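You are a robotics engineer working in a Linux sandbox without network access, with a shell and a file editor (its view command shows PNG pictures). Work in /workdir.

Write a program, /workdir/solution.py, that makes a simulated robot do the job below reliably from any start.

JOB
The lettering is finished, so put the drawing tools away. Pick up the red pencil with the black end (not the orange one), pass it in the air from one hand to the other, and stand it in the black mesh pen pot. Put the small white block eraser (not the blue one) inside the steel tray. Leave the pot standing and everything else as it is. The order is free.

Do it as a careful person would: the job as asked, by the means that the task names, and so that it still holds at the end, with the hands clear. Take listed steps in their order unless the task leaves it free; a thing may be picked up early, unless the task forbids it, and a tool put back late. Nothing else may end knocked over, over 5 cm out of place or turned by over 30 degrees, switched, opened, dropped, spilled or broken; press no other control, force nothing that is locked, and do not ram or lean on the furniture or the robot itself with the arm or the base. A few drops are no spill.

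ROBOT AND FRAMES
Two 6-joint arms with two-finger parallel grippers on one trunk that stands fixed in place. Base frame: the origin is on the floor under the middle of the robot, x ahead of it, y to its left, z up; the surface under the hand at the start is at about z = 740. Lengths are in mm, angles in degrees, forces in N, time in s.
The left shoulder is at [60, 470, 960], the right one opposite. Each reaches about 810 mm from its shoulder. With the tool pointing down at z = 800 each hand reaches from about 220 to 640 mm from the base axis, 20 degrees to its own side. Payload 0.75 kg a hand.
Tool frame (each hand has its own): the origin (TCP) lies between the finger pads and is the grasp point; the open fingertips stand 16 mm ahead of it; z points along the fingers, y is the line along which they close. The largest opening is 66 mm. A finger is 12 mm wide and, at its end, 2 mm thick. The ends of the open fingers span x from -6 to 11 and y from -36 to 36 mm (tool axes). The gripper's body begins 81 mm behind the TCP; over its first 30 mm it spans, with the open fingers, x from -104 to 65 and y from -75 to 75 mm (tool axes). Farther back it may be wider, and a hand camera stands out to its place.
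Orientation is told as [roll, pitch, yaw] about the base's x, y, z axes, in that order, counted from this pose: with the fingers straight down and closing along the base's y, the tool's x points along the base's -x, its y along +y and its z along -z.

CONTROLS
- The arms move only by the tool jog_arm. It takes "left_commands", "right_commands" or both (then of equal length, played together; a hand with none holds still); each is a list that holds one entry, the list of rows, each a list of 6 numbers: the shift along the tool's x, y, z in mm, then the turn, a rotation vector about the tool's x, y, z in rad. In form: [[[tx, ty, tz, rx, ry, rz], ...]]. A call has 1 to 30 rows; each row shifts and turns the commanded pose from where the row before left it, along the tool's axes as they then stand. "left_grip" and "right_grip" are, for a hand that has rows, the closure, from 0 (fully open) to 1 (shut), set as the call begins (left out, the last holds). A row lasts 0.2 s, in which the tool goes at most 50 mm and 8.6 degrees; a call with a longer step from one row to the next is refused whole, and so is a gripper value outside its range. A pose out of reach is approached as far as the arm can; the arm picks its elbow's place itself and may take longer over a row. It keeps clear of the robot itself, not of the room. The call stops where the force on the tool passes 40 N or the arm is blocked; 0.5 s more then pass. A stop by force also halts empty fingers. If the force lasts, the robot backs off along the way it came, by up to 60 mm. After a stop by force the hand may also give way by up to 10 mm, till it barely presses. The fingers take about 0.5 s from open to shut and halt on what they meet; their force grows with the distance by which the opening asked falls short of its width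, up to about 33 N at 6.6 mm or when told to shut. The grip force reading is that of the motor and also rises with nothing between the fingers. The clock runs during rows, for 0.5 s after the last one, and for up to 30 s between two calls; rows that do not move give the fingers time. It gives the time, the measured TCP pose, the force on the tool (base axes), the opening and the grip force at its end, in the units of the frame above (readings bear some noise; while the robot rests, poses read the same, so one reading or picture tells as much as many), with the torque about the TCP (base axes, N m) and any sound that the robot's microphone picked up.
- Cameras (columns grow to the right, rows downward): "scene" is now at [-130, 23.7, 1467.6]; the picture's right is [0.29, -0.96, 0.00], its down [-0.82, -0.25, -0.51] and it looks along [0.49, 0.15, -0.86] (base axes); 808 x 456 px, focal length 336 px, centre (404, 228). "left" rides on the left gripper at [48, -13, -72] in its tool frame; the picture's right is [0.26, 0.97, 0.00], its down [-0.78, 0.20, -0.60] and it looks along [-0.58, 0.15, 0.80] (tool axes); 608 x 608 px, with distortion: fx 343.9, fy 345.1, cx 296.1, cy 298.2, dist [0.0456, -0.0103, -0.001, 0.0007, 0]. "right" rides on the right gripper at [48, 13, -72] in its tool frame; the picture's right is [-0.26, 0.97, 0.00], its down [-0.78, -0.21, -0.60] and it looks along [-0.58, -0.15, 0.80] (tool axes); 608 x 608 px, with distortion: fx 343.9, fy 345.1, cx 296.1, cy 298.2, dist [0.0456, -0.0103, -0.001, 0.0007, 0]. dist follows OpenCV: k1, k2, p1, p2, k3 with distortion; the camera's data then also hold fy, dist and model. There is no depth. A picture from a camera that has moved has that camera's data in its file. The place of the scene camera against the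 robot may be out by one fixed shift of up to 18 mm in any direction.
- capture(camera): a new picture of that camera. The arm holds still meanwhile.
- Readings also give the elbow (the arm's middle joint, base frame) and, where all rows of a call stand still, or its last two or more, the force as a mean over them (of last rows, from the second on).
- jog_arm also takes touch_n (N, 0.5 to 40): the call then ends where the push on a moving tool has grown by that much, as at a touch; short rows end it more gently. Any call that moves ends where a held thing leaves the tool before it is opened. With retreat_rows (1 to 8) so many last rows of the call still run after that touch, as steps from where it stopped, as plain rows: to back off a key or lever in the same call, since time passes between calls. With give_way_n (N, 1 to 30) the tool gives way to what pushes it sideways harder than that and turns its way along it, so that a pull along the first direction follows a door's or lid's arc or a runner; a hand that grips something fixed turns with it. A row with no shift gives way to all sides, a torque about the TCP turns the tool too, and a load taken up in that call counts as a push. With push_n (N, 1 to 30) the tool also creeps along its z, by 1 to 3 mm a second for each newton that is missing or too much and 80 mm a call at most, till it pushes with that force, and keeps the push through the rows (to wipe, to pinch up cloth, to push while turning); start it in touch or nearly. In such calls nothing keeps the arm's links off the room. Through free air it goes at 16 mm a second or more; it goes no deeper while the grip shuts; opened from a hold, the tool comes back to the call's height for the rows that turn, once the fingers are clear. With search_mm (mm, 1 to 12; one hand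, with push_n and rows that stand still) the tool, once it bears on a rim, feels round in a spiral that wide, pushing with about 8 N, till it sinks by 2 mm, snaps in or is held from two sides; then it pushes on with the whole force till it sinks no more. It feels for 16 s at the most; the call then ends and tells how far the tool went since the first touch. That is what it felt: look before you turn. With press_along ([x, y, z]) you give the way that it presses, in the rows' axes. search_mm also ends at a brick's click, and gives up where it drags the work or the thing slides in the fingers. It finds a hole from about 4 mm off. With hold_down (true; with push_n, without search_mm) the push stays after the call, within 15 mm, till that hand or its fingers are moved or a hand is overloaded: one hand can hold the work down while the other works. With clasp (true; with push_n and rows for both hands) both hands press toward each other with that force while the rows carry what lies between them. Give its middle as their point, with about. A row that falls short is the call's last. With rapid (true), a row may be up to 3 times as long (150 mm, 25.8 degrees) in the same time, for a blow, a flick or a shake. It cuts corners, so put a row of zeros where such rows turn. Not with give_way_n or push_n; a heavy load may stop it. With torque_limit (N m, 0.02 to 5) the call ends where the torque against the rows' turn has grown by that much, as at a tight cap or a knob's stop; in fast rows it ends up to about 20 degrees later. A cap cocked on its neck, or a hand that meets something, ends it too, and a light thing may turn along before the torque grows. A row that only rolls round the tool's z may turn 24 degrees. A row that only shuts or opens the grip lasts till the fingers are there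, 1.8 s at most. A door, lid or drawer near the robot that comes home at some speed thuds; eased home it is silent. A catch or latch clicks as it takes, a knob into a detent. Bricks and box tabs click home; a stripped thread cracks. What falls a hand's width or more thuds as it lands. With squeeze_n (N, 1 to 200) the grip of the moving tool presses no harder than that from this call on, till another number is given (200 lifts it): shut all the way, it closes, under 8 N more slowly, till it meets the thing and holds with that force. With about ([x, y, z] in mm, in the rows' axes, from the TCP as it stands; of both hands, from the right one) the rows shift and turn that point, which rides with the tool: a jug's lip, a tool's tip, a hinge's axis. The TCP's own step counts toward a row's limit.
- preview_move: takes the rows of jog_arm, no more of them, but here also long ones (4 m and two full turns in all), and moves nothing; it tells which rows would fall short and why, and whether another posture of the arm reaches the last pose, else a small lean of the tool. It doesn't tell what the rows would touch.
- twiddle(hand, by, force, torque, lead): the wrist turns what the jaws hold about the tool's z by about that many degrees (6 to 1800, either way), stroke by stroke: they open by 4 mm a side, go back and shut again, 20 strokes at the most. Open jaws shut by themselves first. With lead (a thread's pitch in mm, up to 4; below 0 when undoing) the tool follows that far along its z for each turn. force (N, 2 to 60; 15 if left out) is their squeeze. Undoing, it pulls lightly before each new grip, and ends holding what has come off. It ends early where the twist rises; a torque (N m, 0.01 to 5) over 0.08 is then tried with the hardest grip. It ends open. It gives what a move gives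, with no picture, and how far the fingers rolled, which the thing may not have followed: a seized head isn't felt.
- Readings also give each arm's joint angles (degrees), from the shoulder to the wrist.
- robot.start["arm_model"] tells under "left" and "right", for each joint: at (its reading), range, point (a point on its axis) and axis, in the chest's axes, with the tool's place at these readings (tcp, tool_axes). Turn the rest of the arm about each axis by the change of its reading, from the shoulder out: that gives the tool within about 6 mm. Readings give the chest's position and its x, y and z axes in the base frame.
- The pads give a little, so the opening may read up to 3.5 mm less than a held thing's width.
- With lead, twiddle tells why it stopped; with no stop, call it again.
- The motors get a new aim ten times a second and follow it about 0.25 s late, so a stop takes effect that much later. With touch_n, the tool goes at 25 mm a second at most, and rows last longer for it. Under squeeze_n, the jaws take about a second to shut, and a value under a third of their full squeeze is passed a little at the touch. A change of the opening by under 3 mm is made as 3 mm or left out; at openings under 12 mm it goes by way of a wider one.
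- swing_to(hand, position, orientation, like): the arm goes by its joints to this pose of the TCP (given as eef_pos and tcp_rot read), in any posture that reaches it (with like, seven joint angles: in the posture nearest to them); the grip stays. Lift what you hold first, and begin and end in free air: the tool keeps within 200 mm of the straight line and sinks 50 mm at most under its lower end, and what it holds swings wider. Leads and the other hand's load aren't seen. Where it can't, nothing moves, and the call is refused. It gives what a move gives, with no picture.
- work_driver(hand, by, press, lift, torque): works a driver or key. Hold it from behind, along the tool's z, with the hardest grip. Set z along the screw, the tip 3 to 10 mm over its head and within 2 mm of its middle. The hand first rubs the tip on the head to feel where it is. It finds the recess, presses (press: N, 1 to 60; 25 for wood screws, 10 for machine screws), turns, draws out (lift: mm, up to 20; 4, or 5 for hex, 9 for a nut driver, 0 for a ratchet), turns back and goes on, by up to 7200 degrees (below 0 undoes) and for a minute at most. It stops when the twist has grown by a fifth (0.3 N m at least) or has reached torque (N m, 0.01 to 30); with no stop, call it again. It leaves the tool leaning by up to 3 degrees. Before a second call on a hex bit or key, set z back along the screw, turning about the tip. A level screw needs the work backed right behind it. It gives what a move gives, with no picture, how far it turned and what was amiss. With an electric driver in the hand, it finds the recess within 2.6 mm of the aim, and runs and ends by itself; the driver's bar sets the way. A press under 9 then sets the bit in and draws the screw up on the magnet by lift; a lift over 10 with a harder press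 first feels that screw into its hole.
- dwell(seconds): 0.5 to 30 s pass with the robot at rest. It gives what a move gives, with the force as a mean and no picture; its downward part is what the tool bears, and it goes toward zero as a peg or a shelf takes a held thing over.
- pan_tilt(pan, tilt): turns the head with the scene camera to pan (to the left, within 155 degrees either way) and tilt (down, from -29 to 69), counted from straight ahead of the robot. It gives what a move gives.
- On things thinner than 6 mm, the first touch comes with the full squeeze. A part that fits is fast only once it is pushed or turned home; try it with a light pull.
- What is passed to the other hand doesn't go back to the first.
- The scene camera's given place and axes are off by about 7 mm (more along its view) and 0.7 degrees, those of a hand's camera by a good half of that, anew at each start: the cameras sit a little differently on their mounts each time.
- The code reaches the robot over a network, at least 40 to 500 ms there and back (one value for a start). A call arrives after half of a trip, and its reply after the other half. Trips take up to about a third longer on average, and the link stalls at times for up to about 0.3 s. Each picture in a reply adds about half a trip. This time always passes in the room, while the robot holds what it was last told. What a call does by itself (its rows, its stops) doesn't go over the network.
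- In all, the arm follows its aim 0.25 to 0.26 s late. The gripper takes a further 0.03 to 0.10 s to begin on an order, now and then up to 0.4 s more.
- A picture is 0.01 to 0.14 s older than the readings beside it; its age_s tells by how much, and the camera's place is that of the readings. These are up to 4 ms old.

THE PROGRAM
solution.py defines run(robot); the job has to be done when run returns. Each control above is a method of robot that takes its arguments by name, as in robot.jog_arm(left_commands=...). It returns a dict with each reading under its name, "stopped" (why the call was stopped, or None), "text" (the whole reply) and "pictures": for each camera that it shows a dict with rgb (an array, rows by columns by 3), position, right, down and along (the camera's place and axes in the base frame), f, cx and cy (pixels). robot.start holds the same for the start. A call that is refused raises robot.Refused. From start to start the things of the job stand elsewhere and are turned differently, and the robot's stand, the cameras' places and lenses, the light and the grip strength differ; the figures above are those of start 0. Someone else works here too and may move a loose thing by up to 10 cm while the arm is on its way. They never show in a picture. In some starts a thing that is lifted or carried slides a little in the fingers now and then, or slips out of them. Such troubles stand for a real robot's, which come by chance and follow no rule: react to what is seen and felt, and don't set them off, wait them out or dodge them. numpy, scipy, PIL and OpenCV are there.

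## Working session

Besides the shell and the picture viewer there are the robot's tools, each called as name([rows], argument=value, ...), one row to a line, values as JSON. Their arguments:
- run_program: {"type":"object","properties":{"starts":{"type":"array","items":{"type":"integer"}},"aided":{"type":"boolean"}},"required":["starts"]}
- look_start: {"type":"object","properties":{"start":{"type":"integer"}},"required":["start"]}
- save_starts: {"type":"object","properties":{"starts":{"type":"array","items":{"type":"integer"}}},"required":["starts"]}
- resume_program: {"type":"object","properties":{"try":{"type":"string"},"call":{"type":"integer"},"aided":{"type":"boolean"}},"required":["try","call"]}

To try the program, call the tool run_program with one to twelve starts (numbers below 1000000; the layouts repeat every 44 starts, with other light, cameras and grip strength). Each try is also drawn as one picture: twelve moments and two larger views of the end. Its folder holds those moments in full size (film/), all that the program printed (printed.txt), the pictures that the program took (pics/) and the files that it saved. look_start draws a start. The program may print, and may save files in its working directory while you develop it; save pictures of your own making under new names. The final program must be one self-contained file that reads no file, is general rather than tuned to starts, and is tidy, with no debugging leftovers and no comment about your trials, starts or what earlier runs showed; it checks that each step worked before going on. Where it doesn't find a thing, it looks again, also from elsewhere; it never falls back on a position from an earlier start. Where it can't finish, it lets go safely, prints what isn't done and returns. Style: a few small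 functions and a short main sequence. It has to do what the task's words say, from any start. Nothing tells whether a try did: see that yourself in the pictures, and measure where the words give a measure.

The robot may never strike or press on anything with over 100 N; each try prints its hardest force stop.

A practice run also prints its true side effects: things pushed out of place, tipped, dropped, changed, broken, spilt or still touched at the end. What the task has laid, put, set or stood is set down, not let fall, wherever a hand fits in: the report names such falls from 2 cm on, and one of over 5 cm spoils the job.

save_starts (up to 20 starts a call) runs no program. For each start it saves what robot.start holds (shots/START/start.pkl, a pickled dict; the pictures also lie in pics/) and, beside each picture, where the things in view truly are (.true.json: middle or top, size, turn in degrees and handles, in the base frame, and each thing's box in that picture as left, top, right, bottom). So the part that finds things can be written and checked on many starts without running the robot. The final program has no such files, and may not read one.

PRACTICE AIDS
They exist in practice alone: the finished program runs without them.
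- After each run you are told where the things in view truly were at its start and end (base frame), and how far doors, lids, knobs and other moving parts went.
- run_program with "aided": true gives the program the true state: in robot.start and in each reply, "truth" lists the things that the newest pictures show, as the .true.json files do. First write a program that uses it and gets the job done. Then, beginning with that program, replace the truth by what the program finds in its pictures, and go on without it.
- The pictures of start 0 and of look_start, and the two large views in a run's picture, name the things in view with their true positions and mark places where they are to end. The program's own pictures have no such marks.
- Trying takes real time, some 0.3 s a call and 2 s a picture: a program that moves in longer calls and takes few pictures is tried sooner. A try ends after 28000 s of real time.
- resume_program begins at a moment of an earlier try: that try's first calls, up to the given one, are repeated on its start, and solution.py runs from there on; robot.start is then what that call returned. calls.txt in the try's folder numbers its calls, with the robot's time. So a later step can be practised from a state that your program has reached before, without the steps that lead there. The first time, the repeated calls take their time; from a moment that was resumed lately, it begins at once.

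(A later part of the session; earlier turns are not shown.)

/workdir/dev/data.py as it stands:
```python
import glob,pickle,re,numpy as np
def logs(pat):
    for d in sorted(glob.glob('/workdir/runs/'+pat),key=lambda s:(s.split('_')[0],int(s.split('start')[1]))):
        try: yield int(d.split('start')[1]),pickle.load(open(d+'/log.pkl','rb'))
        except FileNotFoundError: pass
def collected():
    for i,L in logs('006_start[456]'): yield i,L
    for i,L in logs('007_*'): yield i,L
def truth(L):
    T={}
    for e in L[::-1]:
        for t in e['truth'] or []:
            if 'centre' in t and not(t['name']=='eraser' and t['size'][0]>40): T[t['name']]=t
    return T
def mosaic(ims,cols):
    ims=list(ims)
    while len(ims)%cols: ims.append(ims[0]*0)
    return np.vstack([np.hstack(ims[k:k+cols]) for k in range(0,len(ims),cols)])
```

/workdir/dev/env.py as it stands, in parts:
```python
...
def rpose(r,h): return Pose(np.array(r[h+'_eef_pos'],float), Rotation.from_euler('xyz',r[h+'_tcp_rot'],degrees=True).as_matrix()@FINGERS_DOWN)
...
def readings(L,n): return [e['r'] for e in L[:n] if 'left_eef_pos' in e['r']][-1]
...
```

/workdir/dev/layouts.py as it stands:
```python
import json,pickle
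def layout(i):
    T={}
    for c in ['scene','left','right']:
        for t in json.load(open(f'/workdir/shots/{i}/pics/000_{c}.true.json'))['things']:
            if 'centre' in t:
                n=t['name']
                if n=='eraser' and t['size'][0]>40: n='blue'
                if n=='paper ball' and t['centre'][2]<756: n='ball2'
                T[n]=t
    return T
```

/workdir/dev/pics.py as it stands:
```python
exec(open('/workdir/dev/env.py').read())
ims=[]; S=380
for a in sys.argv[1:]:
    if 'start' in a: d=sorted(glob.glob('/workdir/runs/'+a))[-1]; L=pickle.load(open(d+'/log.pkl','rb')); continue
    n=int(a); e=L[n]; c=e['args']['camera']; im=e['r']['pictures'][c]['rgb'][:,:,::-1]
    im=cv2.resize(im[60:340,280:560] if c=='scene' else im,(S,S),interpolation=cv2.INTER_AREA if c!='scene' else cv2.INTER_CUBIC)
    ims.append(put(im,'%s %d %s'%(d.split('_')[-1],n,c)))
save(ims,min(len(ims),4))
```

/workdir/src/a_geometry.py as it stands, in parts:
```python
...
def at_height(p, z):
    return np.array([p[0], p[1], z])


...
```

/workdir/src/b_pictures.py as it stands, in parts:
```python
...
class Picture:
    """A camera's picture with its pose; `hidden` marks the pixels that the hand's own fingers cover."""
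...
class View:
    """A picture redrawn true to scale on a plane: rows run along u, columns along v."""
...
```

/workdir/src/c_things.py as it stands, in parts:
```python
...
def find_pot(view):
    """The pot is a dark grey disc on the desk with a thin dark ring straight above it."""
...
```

View /workdir/view/a.png

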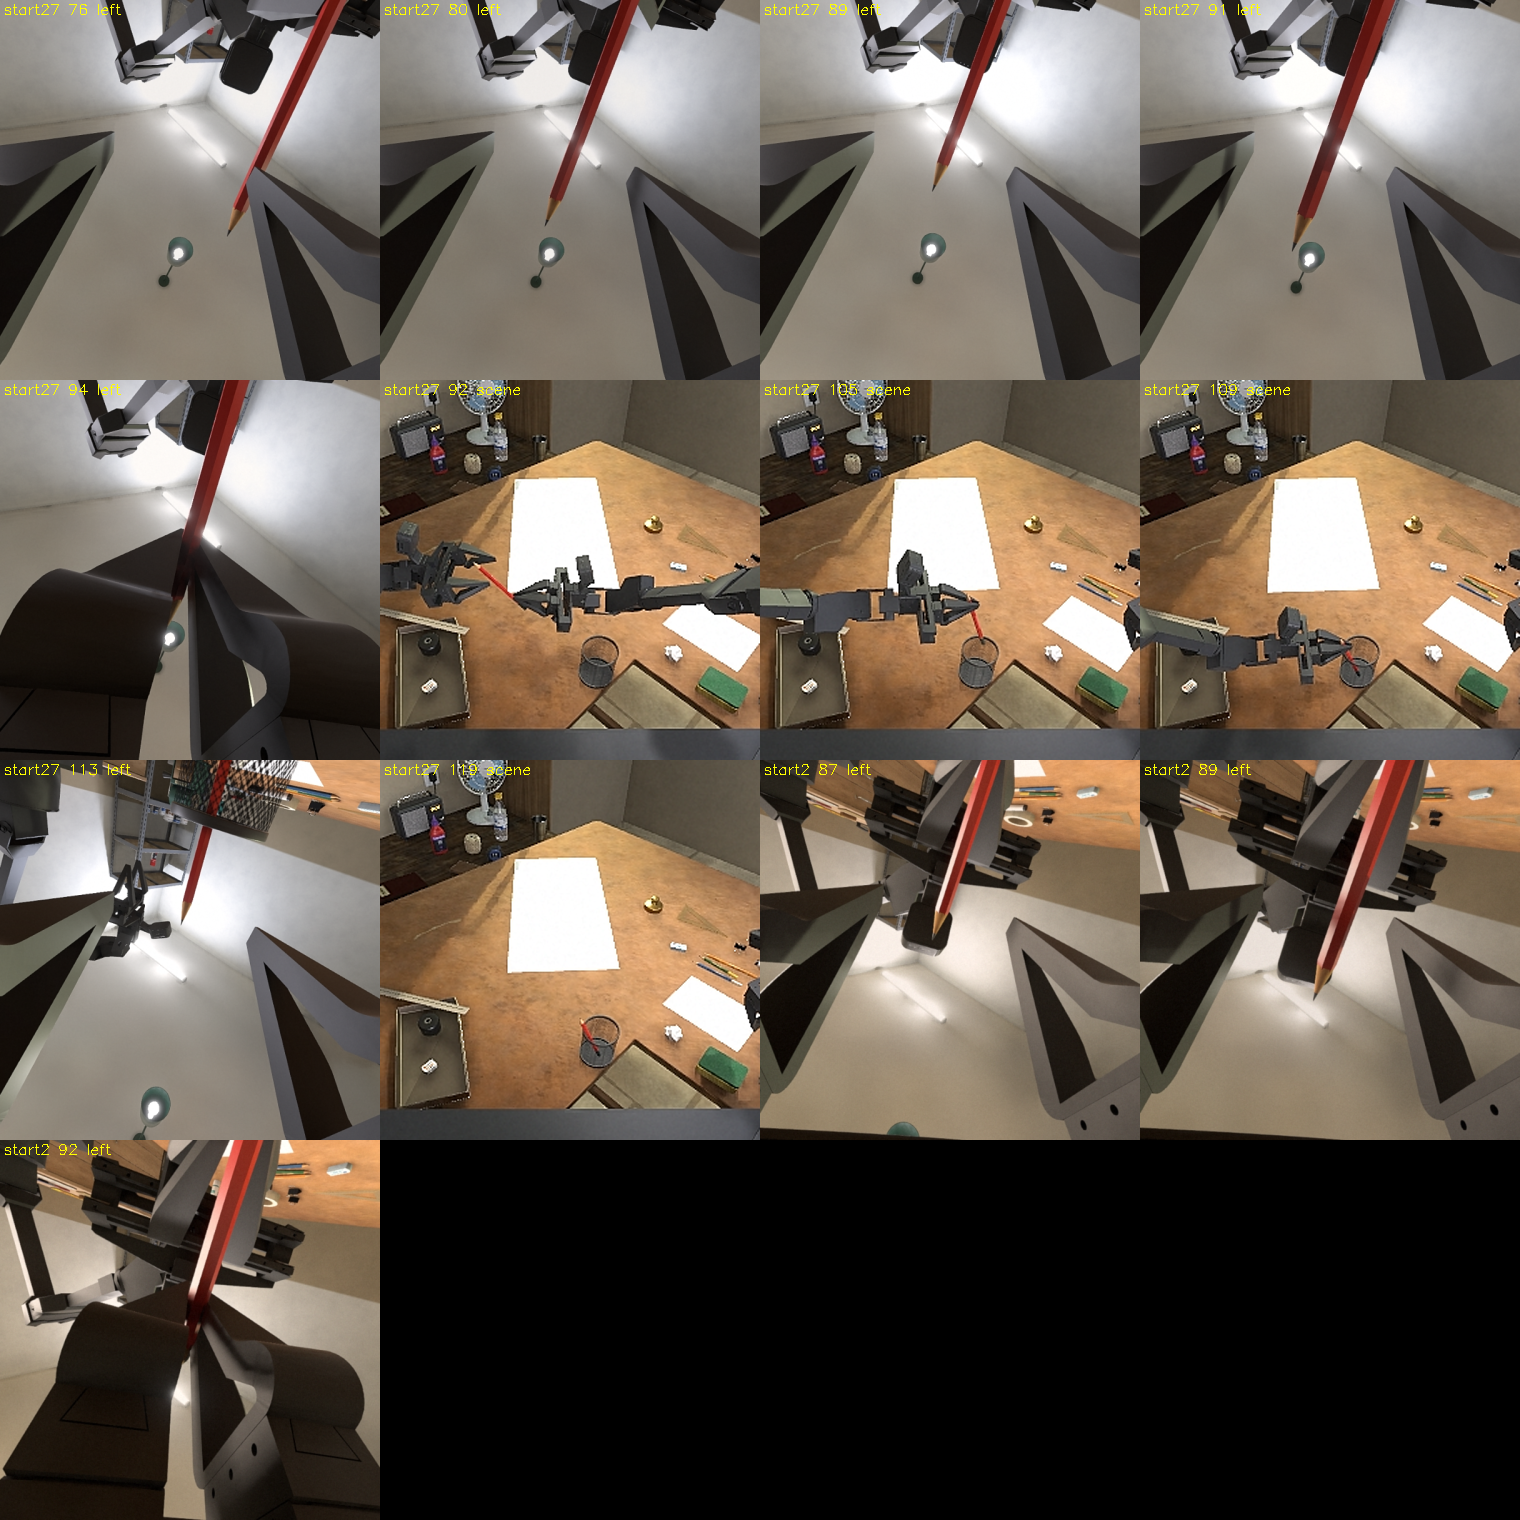

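```bash
cd /workdir && python3 - <<'E'
exec(open('/workdir/dev/env.py').read())
for i,L in logs('012_*'):
    for n,e in enumerate(L):
        if 'push_n' in e['args']:
            h='left' if 'left_commands' in e['args'] else 'right'; a=readings(L,n); b=e['r']
            print(i,n,e['where'].split('/')[-2][:8],len(e['args'][h+'_commands'][0]),'dt%.1f'%(b['time']-a['time']),'z %.0f->%.0f'%(a[h+'_eef_pos'][2],b[h+'_eef_pos'][2]),'Fz %.0f->%.0f'%(a[h+'_contact_force'][2],b[h+'_contact_force'][2]),[l for l in b['text'].split('\n') if 'push' in l or 'press' in l or 'crep' in l])
    T=[t for t in L[-1]['r'].get('truth') or [] if t['name'] in('eraser','HB pencil','steel tray','tray')]
    if i==19: print(L[23]['r']['text']); print(T)
E
```

```text
1 15 pick_up 16 dt3.9 z 778->766 Fz 5->10 []
1 17 pick_up 5 dt1.7 z 765->765 Fz 10->9 []
1 24 set_down 18 dt4.4 z 783->763 Fz 4->9 []
1 41 pick_up 16 dt3.9 z 777->760 Fz 4->8 []
1 43 pick_up 5 dt1.7 z 759->759 Fz 7->11 []
1 49 set_down 18 dt4.3 z 785->761 Fz 3->11 []
1 69 pick_up 16 dt3.9 z 775->758 Fz -3->10 []
1 71 pick_up 5 dt1.7 z 758->758 Fz 7->10 []
1 111 stand_in 28 dt6.7 z 1005->929 Fz 2->6 []
1 113 stand_in 28 dt6.6 z 929->861 Fz 6->10 []
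2 14 pick_up 16 dt4.1 z 780->761 Fz 5->9 []
2 16 pick_up 5 dt1.8 z 760->760 Fz 5->11 []
2 22 set_down 18 dt4.5 z 785->760 Fz 6->8 []
2 39 pick_up 16 dt4.1 z 779->758 Fz 5->8 []
2 41 pick_up 5 dt1.9 z 758->758 Fz 10->9 []
2 47 set_down 18 dt4.5 z 789->763 Fz 4->6 []
2 64 pick_up 16 dt4.0 z 778->755 Fz 5->12 []
2 66 pick_up 5 dt1.9 z 755->755 Fz 11->9 []
19 16 pick_up 16 dt3.7 z 776->762 Fz -8->8 []
19 18 pick_up 5 dt1.5 z 761->761 Fz 10->9 []
19 23 set_down 18 dt4.1 z 802->778 Fz 5->6 []
19 40 pick_up 16 dt3.8 z 778->761 Fz 5->9 []
19 42 pick_up 5 dt1.6 z 761->760 Fz -1->12 []
19 81 stand_in 28 dt6.4 z 1007->929 Fz 3->5 []
19 83 stand_in 28 dt6.2 z 929->888 Fz 5->10 []
time: 37.5
left_eef_pos: [378.4, 289.9, 777.9]
left_tcp_rot: [0.0, -1.4, -29.9]
left_contact_force: [1.1, -1.4, 5.9]
left_mean force: [1.75, -1.16, 5.63]
left_torque: [0.13, 0.3, 0.04]
left_finger_gap: 17.1
left_grip_force: 33.3
left_joint angles: [29.5, 23.3, 0.0, 118.0, 0.0, 37.4, -0.5]
left_elbow: [211.0, 385.0, 1211.7]
right_eef_pos: [279.0, -420.7, 975.7]
right_tcp_rot: [0.1, 0.9, 9.9]
right_contact_force: [3.0, 1.5, 0.0]
right_mean force: [3.6, 0.8, -0.66]
right_torque: [-0.04, 0.02, -0.02]
right_finger_gap: 66.1
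right_grip_force: 0.0
right_joint angles: [12.6, -22.6, 0.0, 128.9, 0.1, 74.6, 2.6]
right_elbow: [1.0, -483.1, 1260.1]
left joints allow a turn about the tool's z of: [170.0, -170.0]
chest position: [0.2, 0.0, 960.1]
chest axes: [[1.0, 0.0, 0.0], [0.0, 1.0, 0.0], [0.0, 0.0, 1.0]]
head pan, tilt: [-0.1, 48.0]
[{'name': 'HB pencil', 'centre': [440.0, -60.0, 817.0], 'size': [172.0, 8.0, 7.0], 'yaw': -63.0, 'tilt': 56, 'foot_top_z': [744.0, 890.0]}, {'name': 'eraser', 'centre': [361.0, 303.0, 749.0], 'size': [32.0, 20.0, 11.0], 'yaw': -35.0, 'tilt': 0, 'foot_top_z': [744.0, 755.0]}, {'name': 'steel tray', 'top': [395.0, 288.0, 744.0], 'size': [259.0, 134.0], 'yaw': -166.0}, {'name': 'steel tray', 'centre': [395.0, 288.0, 753.0], 'size': [275.0, 150.0, 27.0], 'yaw': -166.0, 'tilt': 0, 'foot_top_z': [740.0, 767.0]}]
21 16 pick_up 16 dt4.0 z 778->758 Fz 5->9 []
21 18 pick_up 5 dt1.8 z 758->758 Fz 8->10 []
21 23 set_down 18 dt4.4 z 799->776 Fz 6->6 []
21 40 pick_up 16 dt3.9 z 776->757 Fz 5->8 []
21 42 pick_up 5 dt1.8 z 757->757 Fz 6->9 []
21 81 stand_in 28 dt6.8 z 993->929 Fz 0->6 []
21 83 stand_in 28 dt6.7 z 929->872 Fz 6->11 []
27 15 pick_up 16 dt3.8 z 777->758 Fz 1->9 []
27 17 pick_up 5 dt1.6 z 758->758 Fz 6->11 []
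27 22 set_down 18 dt4.2 z 787->761 Fz 4->7 []
27 40 pick_up 16 dt3.9 z 779->757 Fz 2->11 []
27 42 pick_up 5 dt1.7 z 757->757 Fz 13->8 []
27 47 set_down 18 dt4.2 z 801->777 Fz 6->6 []
27 64 pick_up 16 dt3.8 z 777->756 Fz 5->9 []
27 66 pick_up 5 dt1.7 z 756->756 Fz 8->9 []
27 106 stand_in 28 dt6.6 z 1003->947 Fz 0->5 []
27 108 stand_in 28 dt6.4 z 947->870 Fz 5->10 []
30 16 pick_up 16 dt4.0 z 775->764 Fz 5->11 []
30 18 pick_up 5 dt1.9 z 763->763 Fz 9->10 []
30 23 set_down 18 dt4.5 z 788->764 Fz 4->8 []
30 41 pick_up 16 dt4.0 z 778->756 Fz 2->10 []
30 43 pick_up 5 dt1.8 z 756->756 Fz 16->9 []
30 48 set_down 18 dt4.4 z 799->775 Fz 6->7 []
30 65 pick_up 16 dt4.0 z 777->755 Fz 5->9 []
30 67 pick_up 5 dt1.9 z 757->756 Fz 2->10 []
30 108 stand_in 28 dt7.0 z 1005->927 Fz 2->6 []
30 110 stand_in 28 dt6.9 z 927->877 Fz 6->11 []
```

```bash
cd /workdir && python3 - <<'E'
exec(open('/workdir/dev/env.py').read())
ims=[]
for i,L in logs('012_*'):
    for n,e in enumerate(L):
        if e['fn']=='capture' and ('hand_over' in e['where'] or 'stand_in' in e['where']) and e['args']['camera']=='scene':
            T={t['name']:t for t in e['r']['truth'] if 'centre' in t}
            p=T.get('HB pencil'); r=readings(L,n); l=rpose(r,'left'); rr=rpose(r,'right')
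            pic=Picture(e['r']['pictures']['scene']); pot=find_pot(View(pic,at_height(T['pen pot']['centre'],744),(140,140),2))
            print(i,n,e['where'][16:24],p and (p['centre'],p['yaw'],p['tilt'],p['foot_top_z']),'Lpitch%.0f'%np.degrees(np.arccos(-l.R[2,2])),'Rpitch%.0f'%np.degrees(np.arccos(-rr.R[2,2])),l.p,'pot',pot,T['pen pot']['centre'][:2])
print({k:(v['centre'],v['size']) for k,v in layout(19).items()})
E
python3 dev/pics.py 012_start19 32 36 38 30
```

```text
1 98 hand_ove ([412.0, 54.0, 985.0], 102.0, 88, [902.0, 1068.0]) Lpitch88 Rpitch89 [ 383.8   48.  1010.9] pot [ 466. -141.  740.] [460.0, -147.0]
1 108 stand_in ([466.0, -99.0, 974.0], 88.0, 94, [889.0, 1059.0]) Lpitch85 Rpitch1 [ 445.1 -110.2 1005.4] pot [ 466. -141.  740.] [460.0, -147.0]
1 110 stand_in ([439.0, -126.0, 973.0], 87.0, 95, [888.0, 1058.0]) Lpitch85 Rpitch1 [ 418.5 -137.4 1005.4] pot [ 466. -141.  740.] [460.0, -147.0]
1 112 stand_in ([444.0, -128.0, 896.0], 90.0, 94, [811.0, 981.0]) Lpitch85 Rpitch1 [ 420.2 -140.2  929. ] pot [ 466. -141.  740.] [460.0, -147.0]
1 114 stand_in ([445.0, -127.0, 828.0], 90.0, 94, [743.0, 913.0]) Lpitch85 Rpitch1 [ 419.3 -140.   861. ] pot [ 467. -143.  740.] [461.0, -149.0]
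2 90 hand_ove ([428.0, 36.0, 975.0], 40.0, 92, [889.0, 1061.0]) Lpitch74 Rpitch75 [ 427.2   24.2 1037. ] pot [ 468. -162.  740.] [462.0, -168.0]
19 68 hand_ove ([432.0, 116.0, 974.0], -86.0, 70, [892.0, 1055.0]) Lpitch98 Rpitch99 [ 426.5  132.8 1031.9] pot [447. -61. 740.] [447.0, -71.0]
19 78 stand_in ([452.0, -42.0, 949.0], -49.0, 79, [864.0, 1034.0]) Lpitch85 Rpitch1 [ 442.1  -39.6 1006.5] pot [447. -61. 740.] [447.0, -71.0]
19 80 stand_in ([435.0, -60.0, 949.0], -49.0, 79, [864.0, 1034.0]) Lpitch85 Rpitch1 [ 425.5  -58.7 1006.7] pot [447. -61. 740.] [447.0, -71.0]
19 82 stand_in ([436.0, -62.0, 871.0], -48.0, 79, [786.0, 956.0]) Lpitch85 Rpitch1 [427.2 -59.8 929.4] pot [447. -61. 740.] [447.0, -71.0]
19 84 stand_in ([435.0, -63.0, 829.0], -50.0, 79, [744.0, 914.0]) Lpitch86 Rpitch1 [426.8 -60.3 887.5] pot [447. -66. 740.] [449.0, -74.0]
21 68 hand_ove ([437.0, 125.0, 998.0], 87.0, 72, [916.0, 1081.0]) Lpitch94 Rpitch95 [ 444.3  130.3 1042.2] pot [354. -19. 740.] [364.0, -11.0]
21 78 stand_in ([361.0, 4.0, 950.0], 110.0, 83, [865.0, 1036.0]) Lpitch84 Rpitch1 [365.4   1.  994.4] pot [354. -19. 740.] [364.0, -11.0]
21 80 stand_in ([357.0, 1.0, 949.0], 109.0, 83, [863.0, 1035.0]) Lpitch84 Rpitch1 [360.9  -2.5 993.1] pot [354. -19. 740.] [364.0, -11.0]
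21 82 stand_in ([358.0, 1.0, 885.0], 115.0, 82, [800.0, 971.0]) Lpitch85 Rpitch1 [360.6  -2.9 928.6] pot [354. -19. 740.] [364.0, -11.0]
21 84 stand_in ([358.0, 1.0, 829.0], 112.0, 81, [743.0, 914.0]) Lpitch85 Rpitch1 [359.9  -2.5 871.7] pot [355. -21. 740.] [365.0, -13.0]
27 92 hand_ove ([407.0, 72.0, 980.0], -83.0, 60, [905.0, 1054.0]) Lpitch100 Rpitch101 [ 435.1  107.1 1024.3] pot [ 349. -109.  740.] [355.0, -137.0]
27 102 stand_in ([340.0, -156.0, 953.0], -78.0, 75, [870.0, 1037.0]) Lpitch85 Rpitch1 [ 364.1 -134.3 1002.3] pot [ 349. -109.  740.] [355.0, -137.0]
27 105 stand_in ([341.0, -113.0, 954.0], -80.0, 74, [871.0, 1038.0]) Lpitch85 Rpitch1 [ 366.   -90.4 1002.6] pot [ 349. -109.  740.] [355.0, -137.0]
27 107 stand_in ([342.0, -115.0, 901.0], -78.0, 72, [818.0, 983.0]) Lpitch87 Rpitch1 [366.  -90.6 946.9] pot [ 349. -109.  740.] [355.0, -137.0]
27 109 stand_in ([341.0, -115.0, 826.0], -80.0, 72, [744.0, 908.0]) Lpitch87 Rpitch1 [366.3 -90.1 870.4] pot [ 350. -111.  740.] [356.0, -139.0]
30 94 hand_ove ([411.0, -17.0, 981.0], -81.0, 64, [903.0, 1058.0]) Lpitch101 Rpitch101 [ 412.2    3.5 1025.5] pot [417.  85. 740.] [429.0, 83.0]
30 104 stand_in ([413.0, 105.0, 948.0], -92.0, 80, [863.0, 1033.0]) Lpitch85 Rpitch1 [419.3 111.5 997.3] pot [417.  85. 740.] [429.0, 83.0]
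30 107 stand_in ([418.0, 97.0, 955.0], -90.0, 79, [870.0, 1040.0]) Lpitch85 Rpitch1 [ 424.3  104.8 1004.6] pot [415.  83. 740.] [429.0, 83.0]
30 109 stand_in ([423.0, 95.0, 878.0], -88.0, 79, [793.0, 963.0]) Lpitch85 Rpitch1 [428.1 102.  927. ] pot [417.  85. 740.] [429.0, 83.0]
30 111 stand_in ([422.0, 94.0, 828.0], -90.0, 79, [744.0, 913.0]) Lpitch86 Rpitch1 [427.  101.6 877. ] pot [416.  81. 740.] [430.0, 81.0]Traceback (most recent call last):
  File "<stdin>", line 10, in <module>
KeyError: 'size'
```

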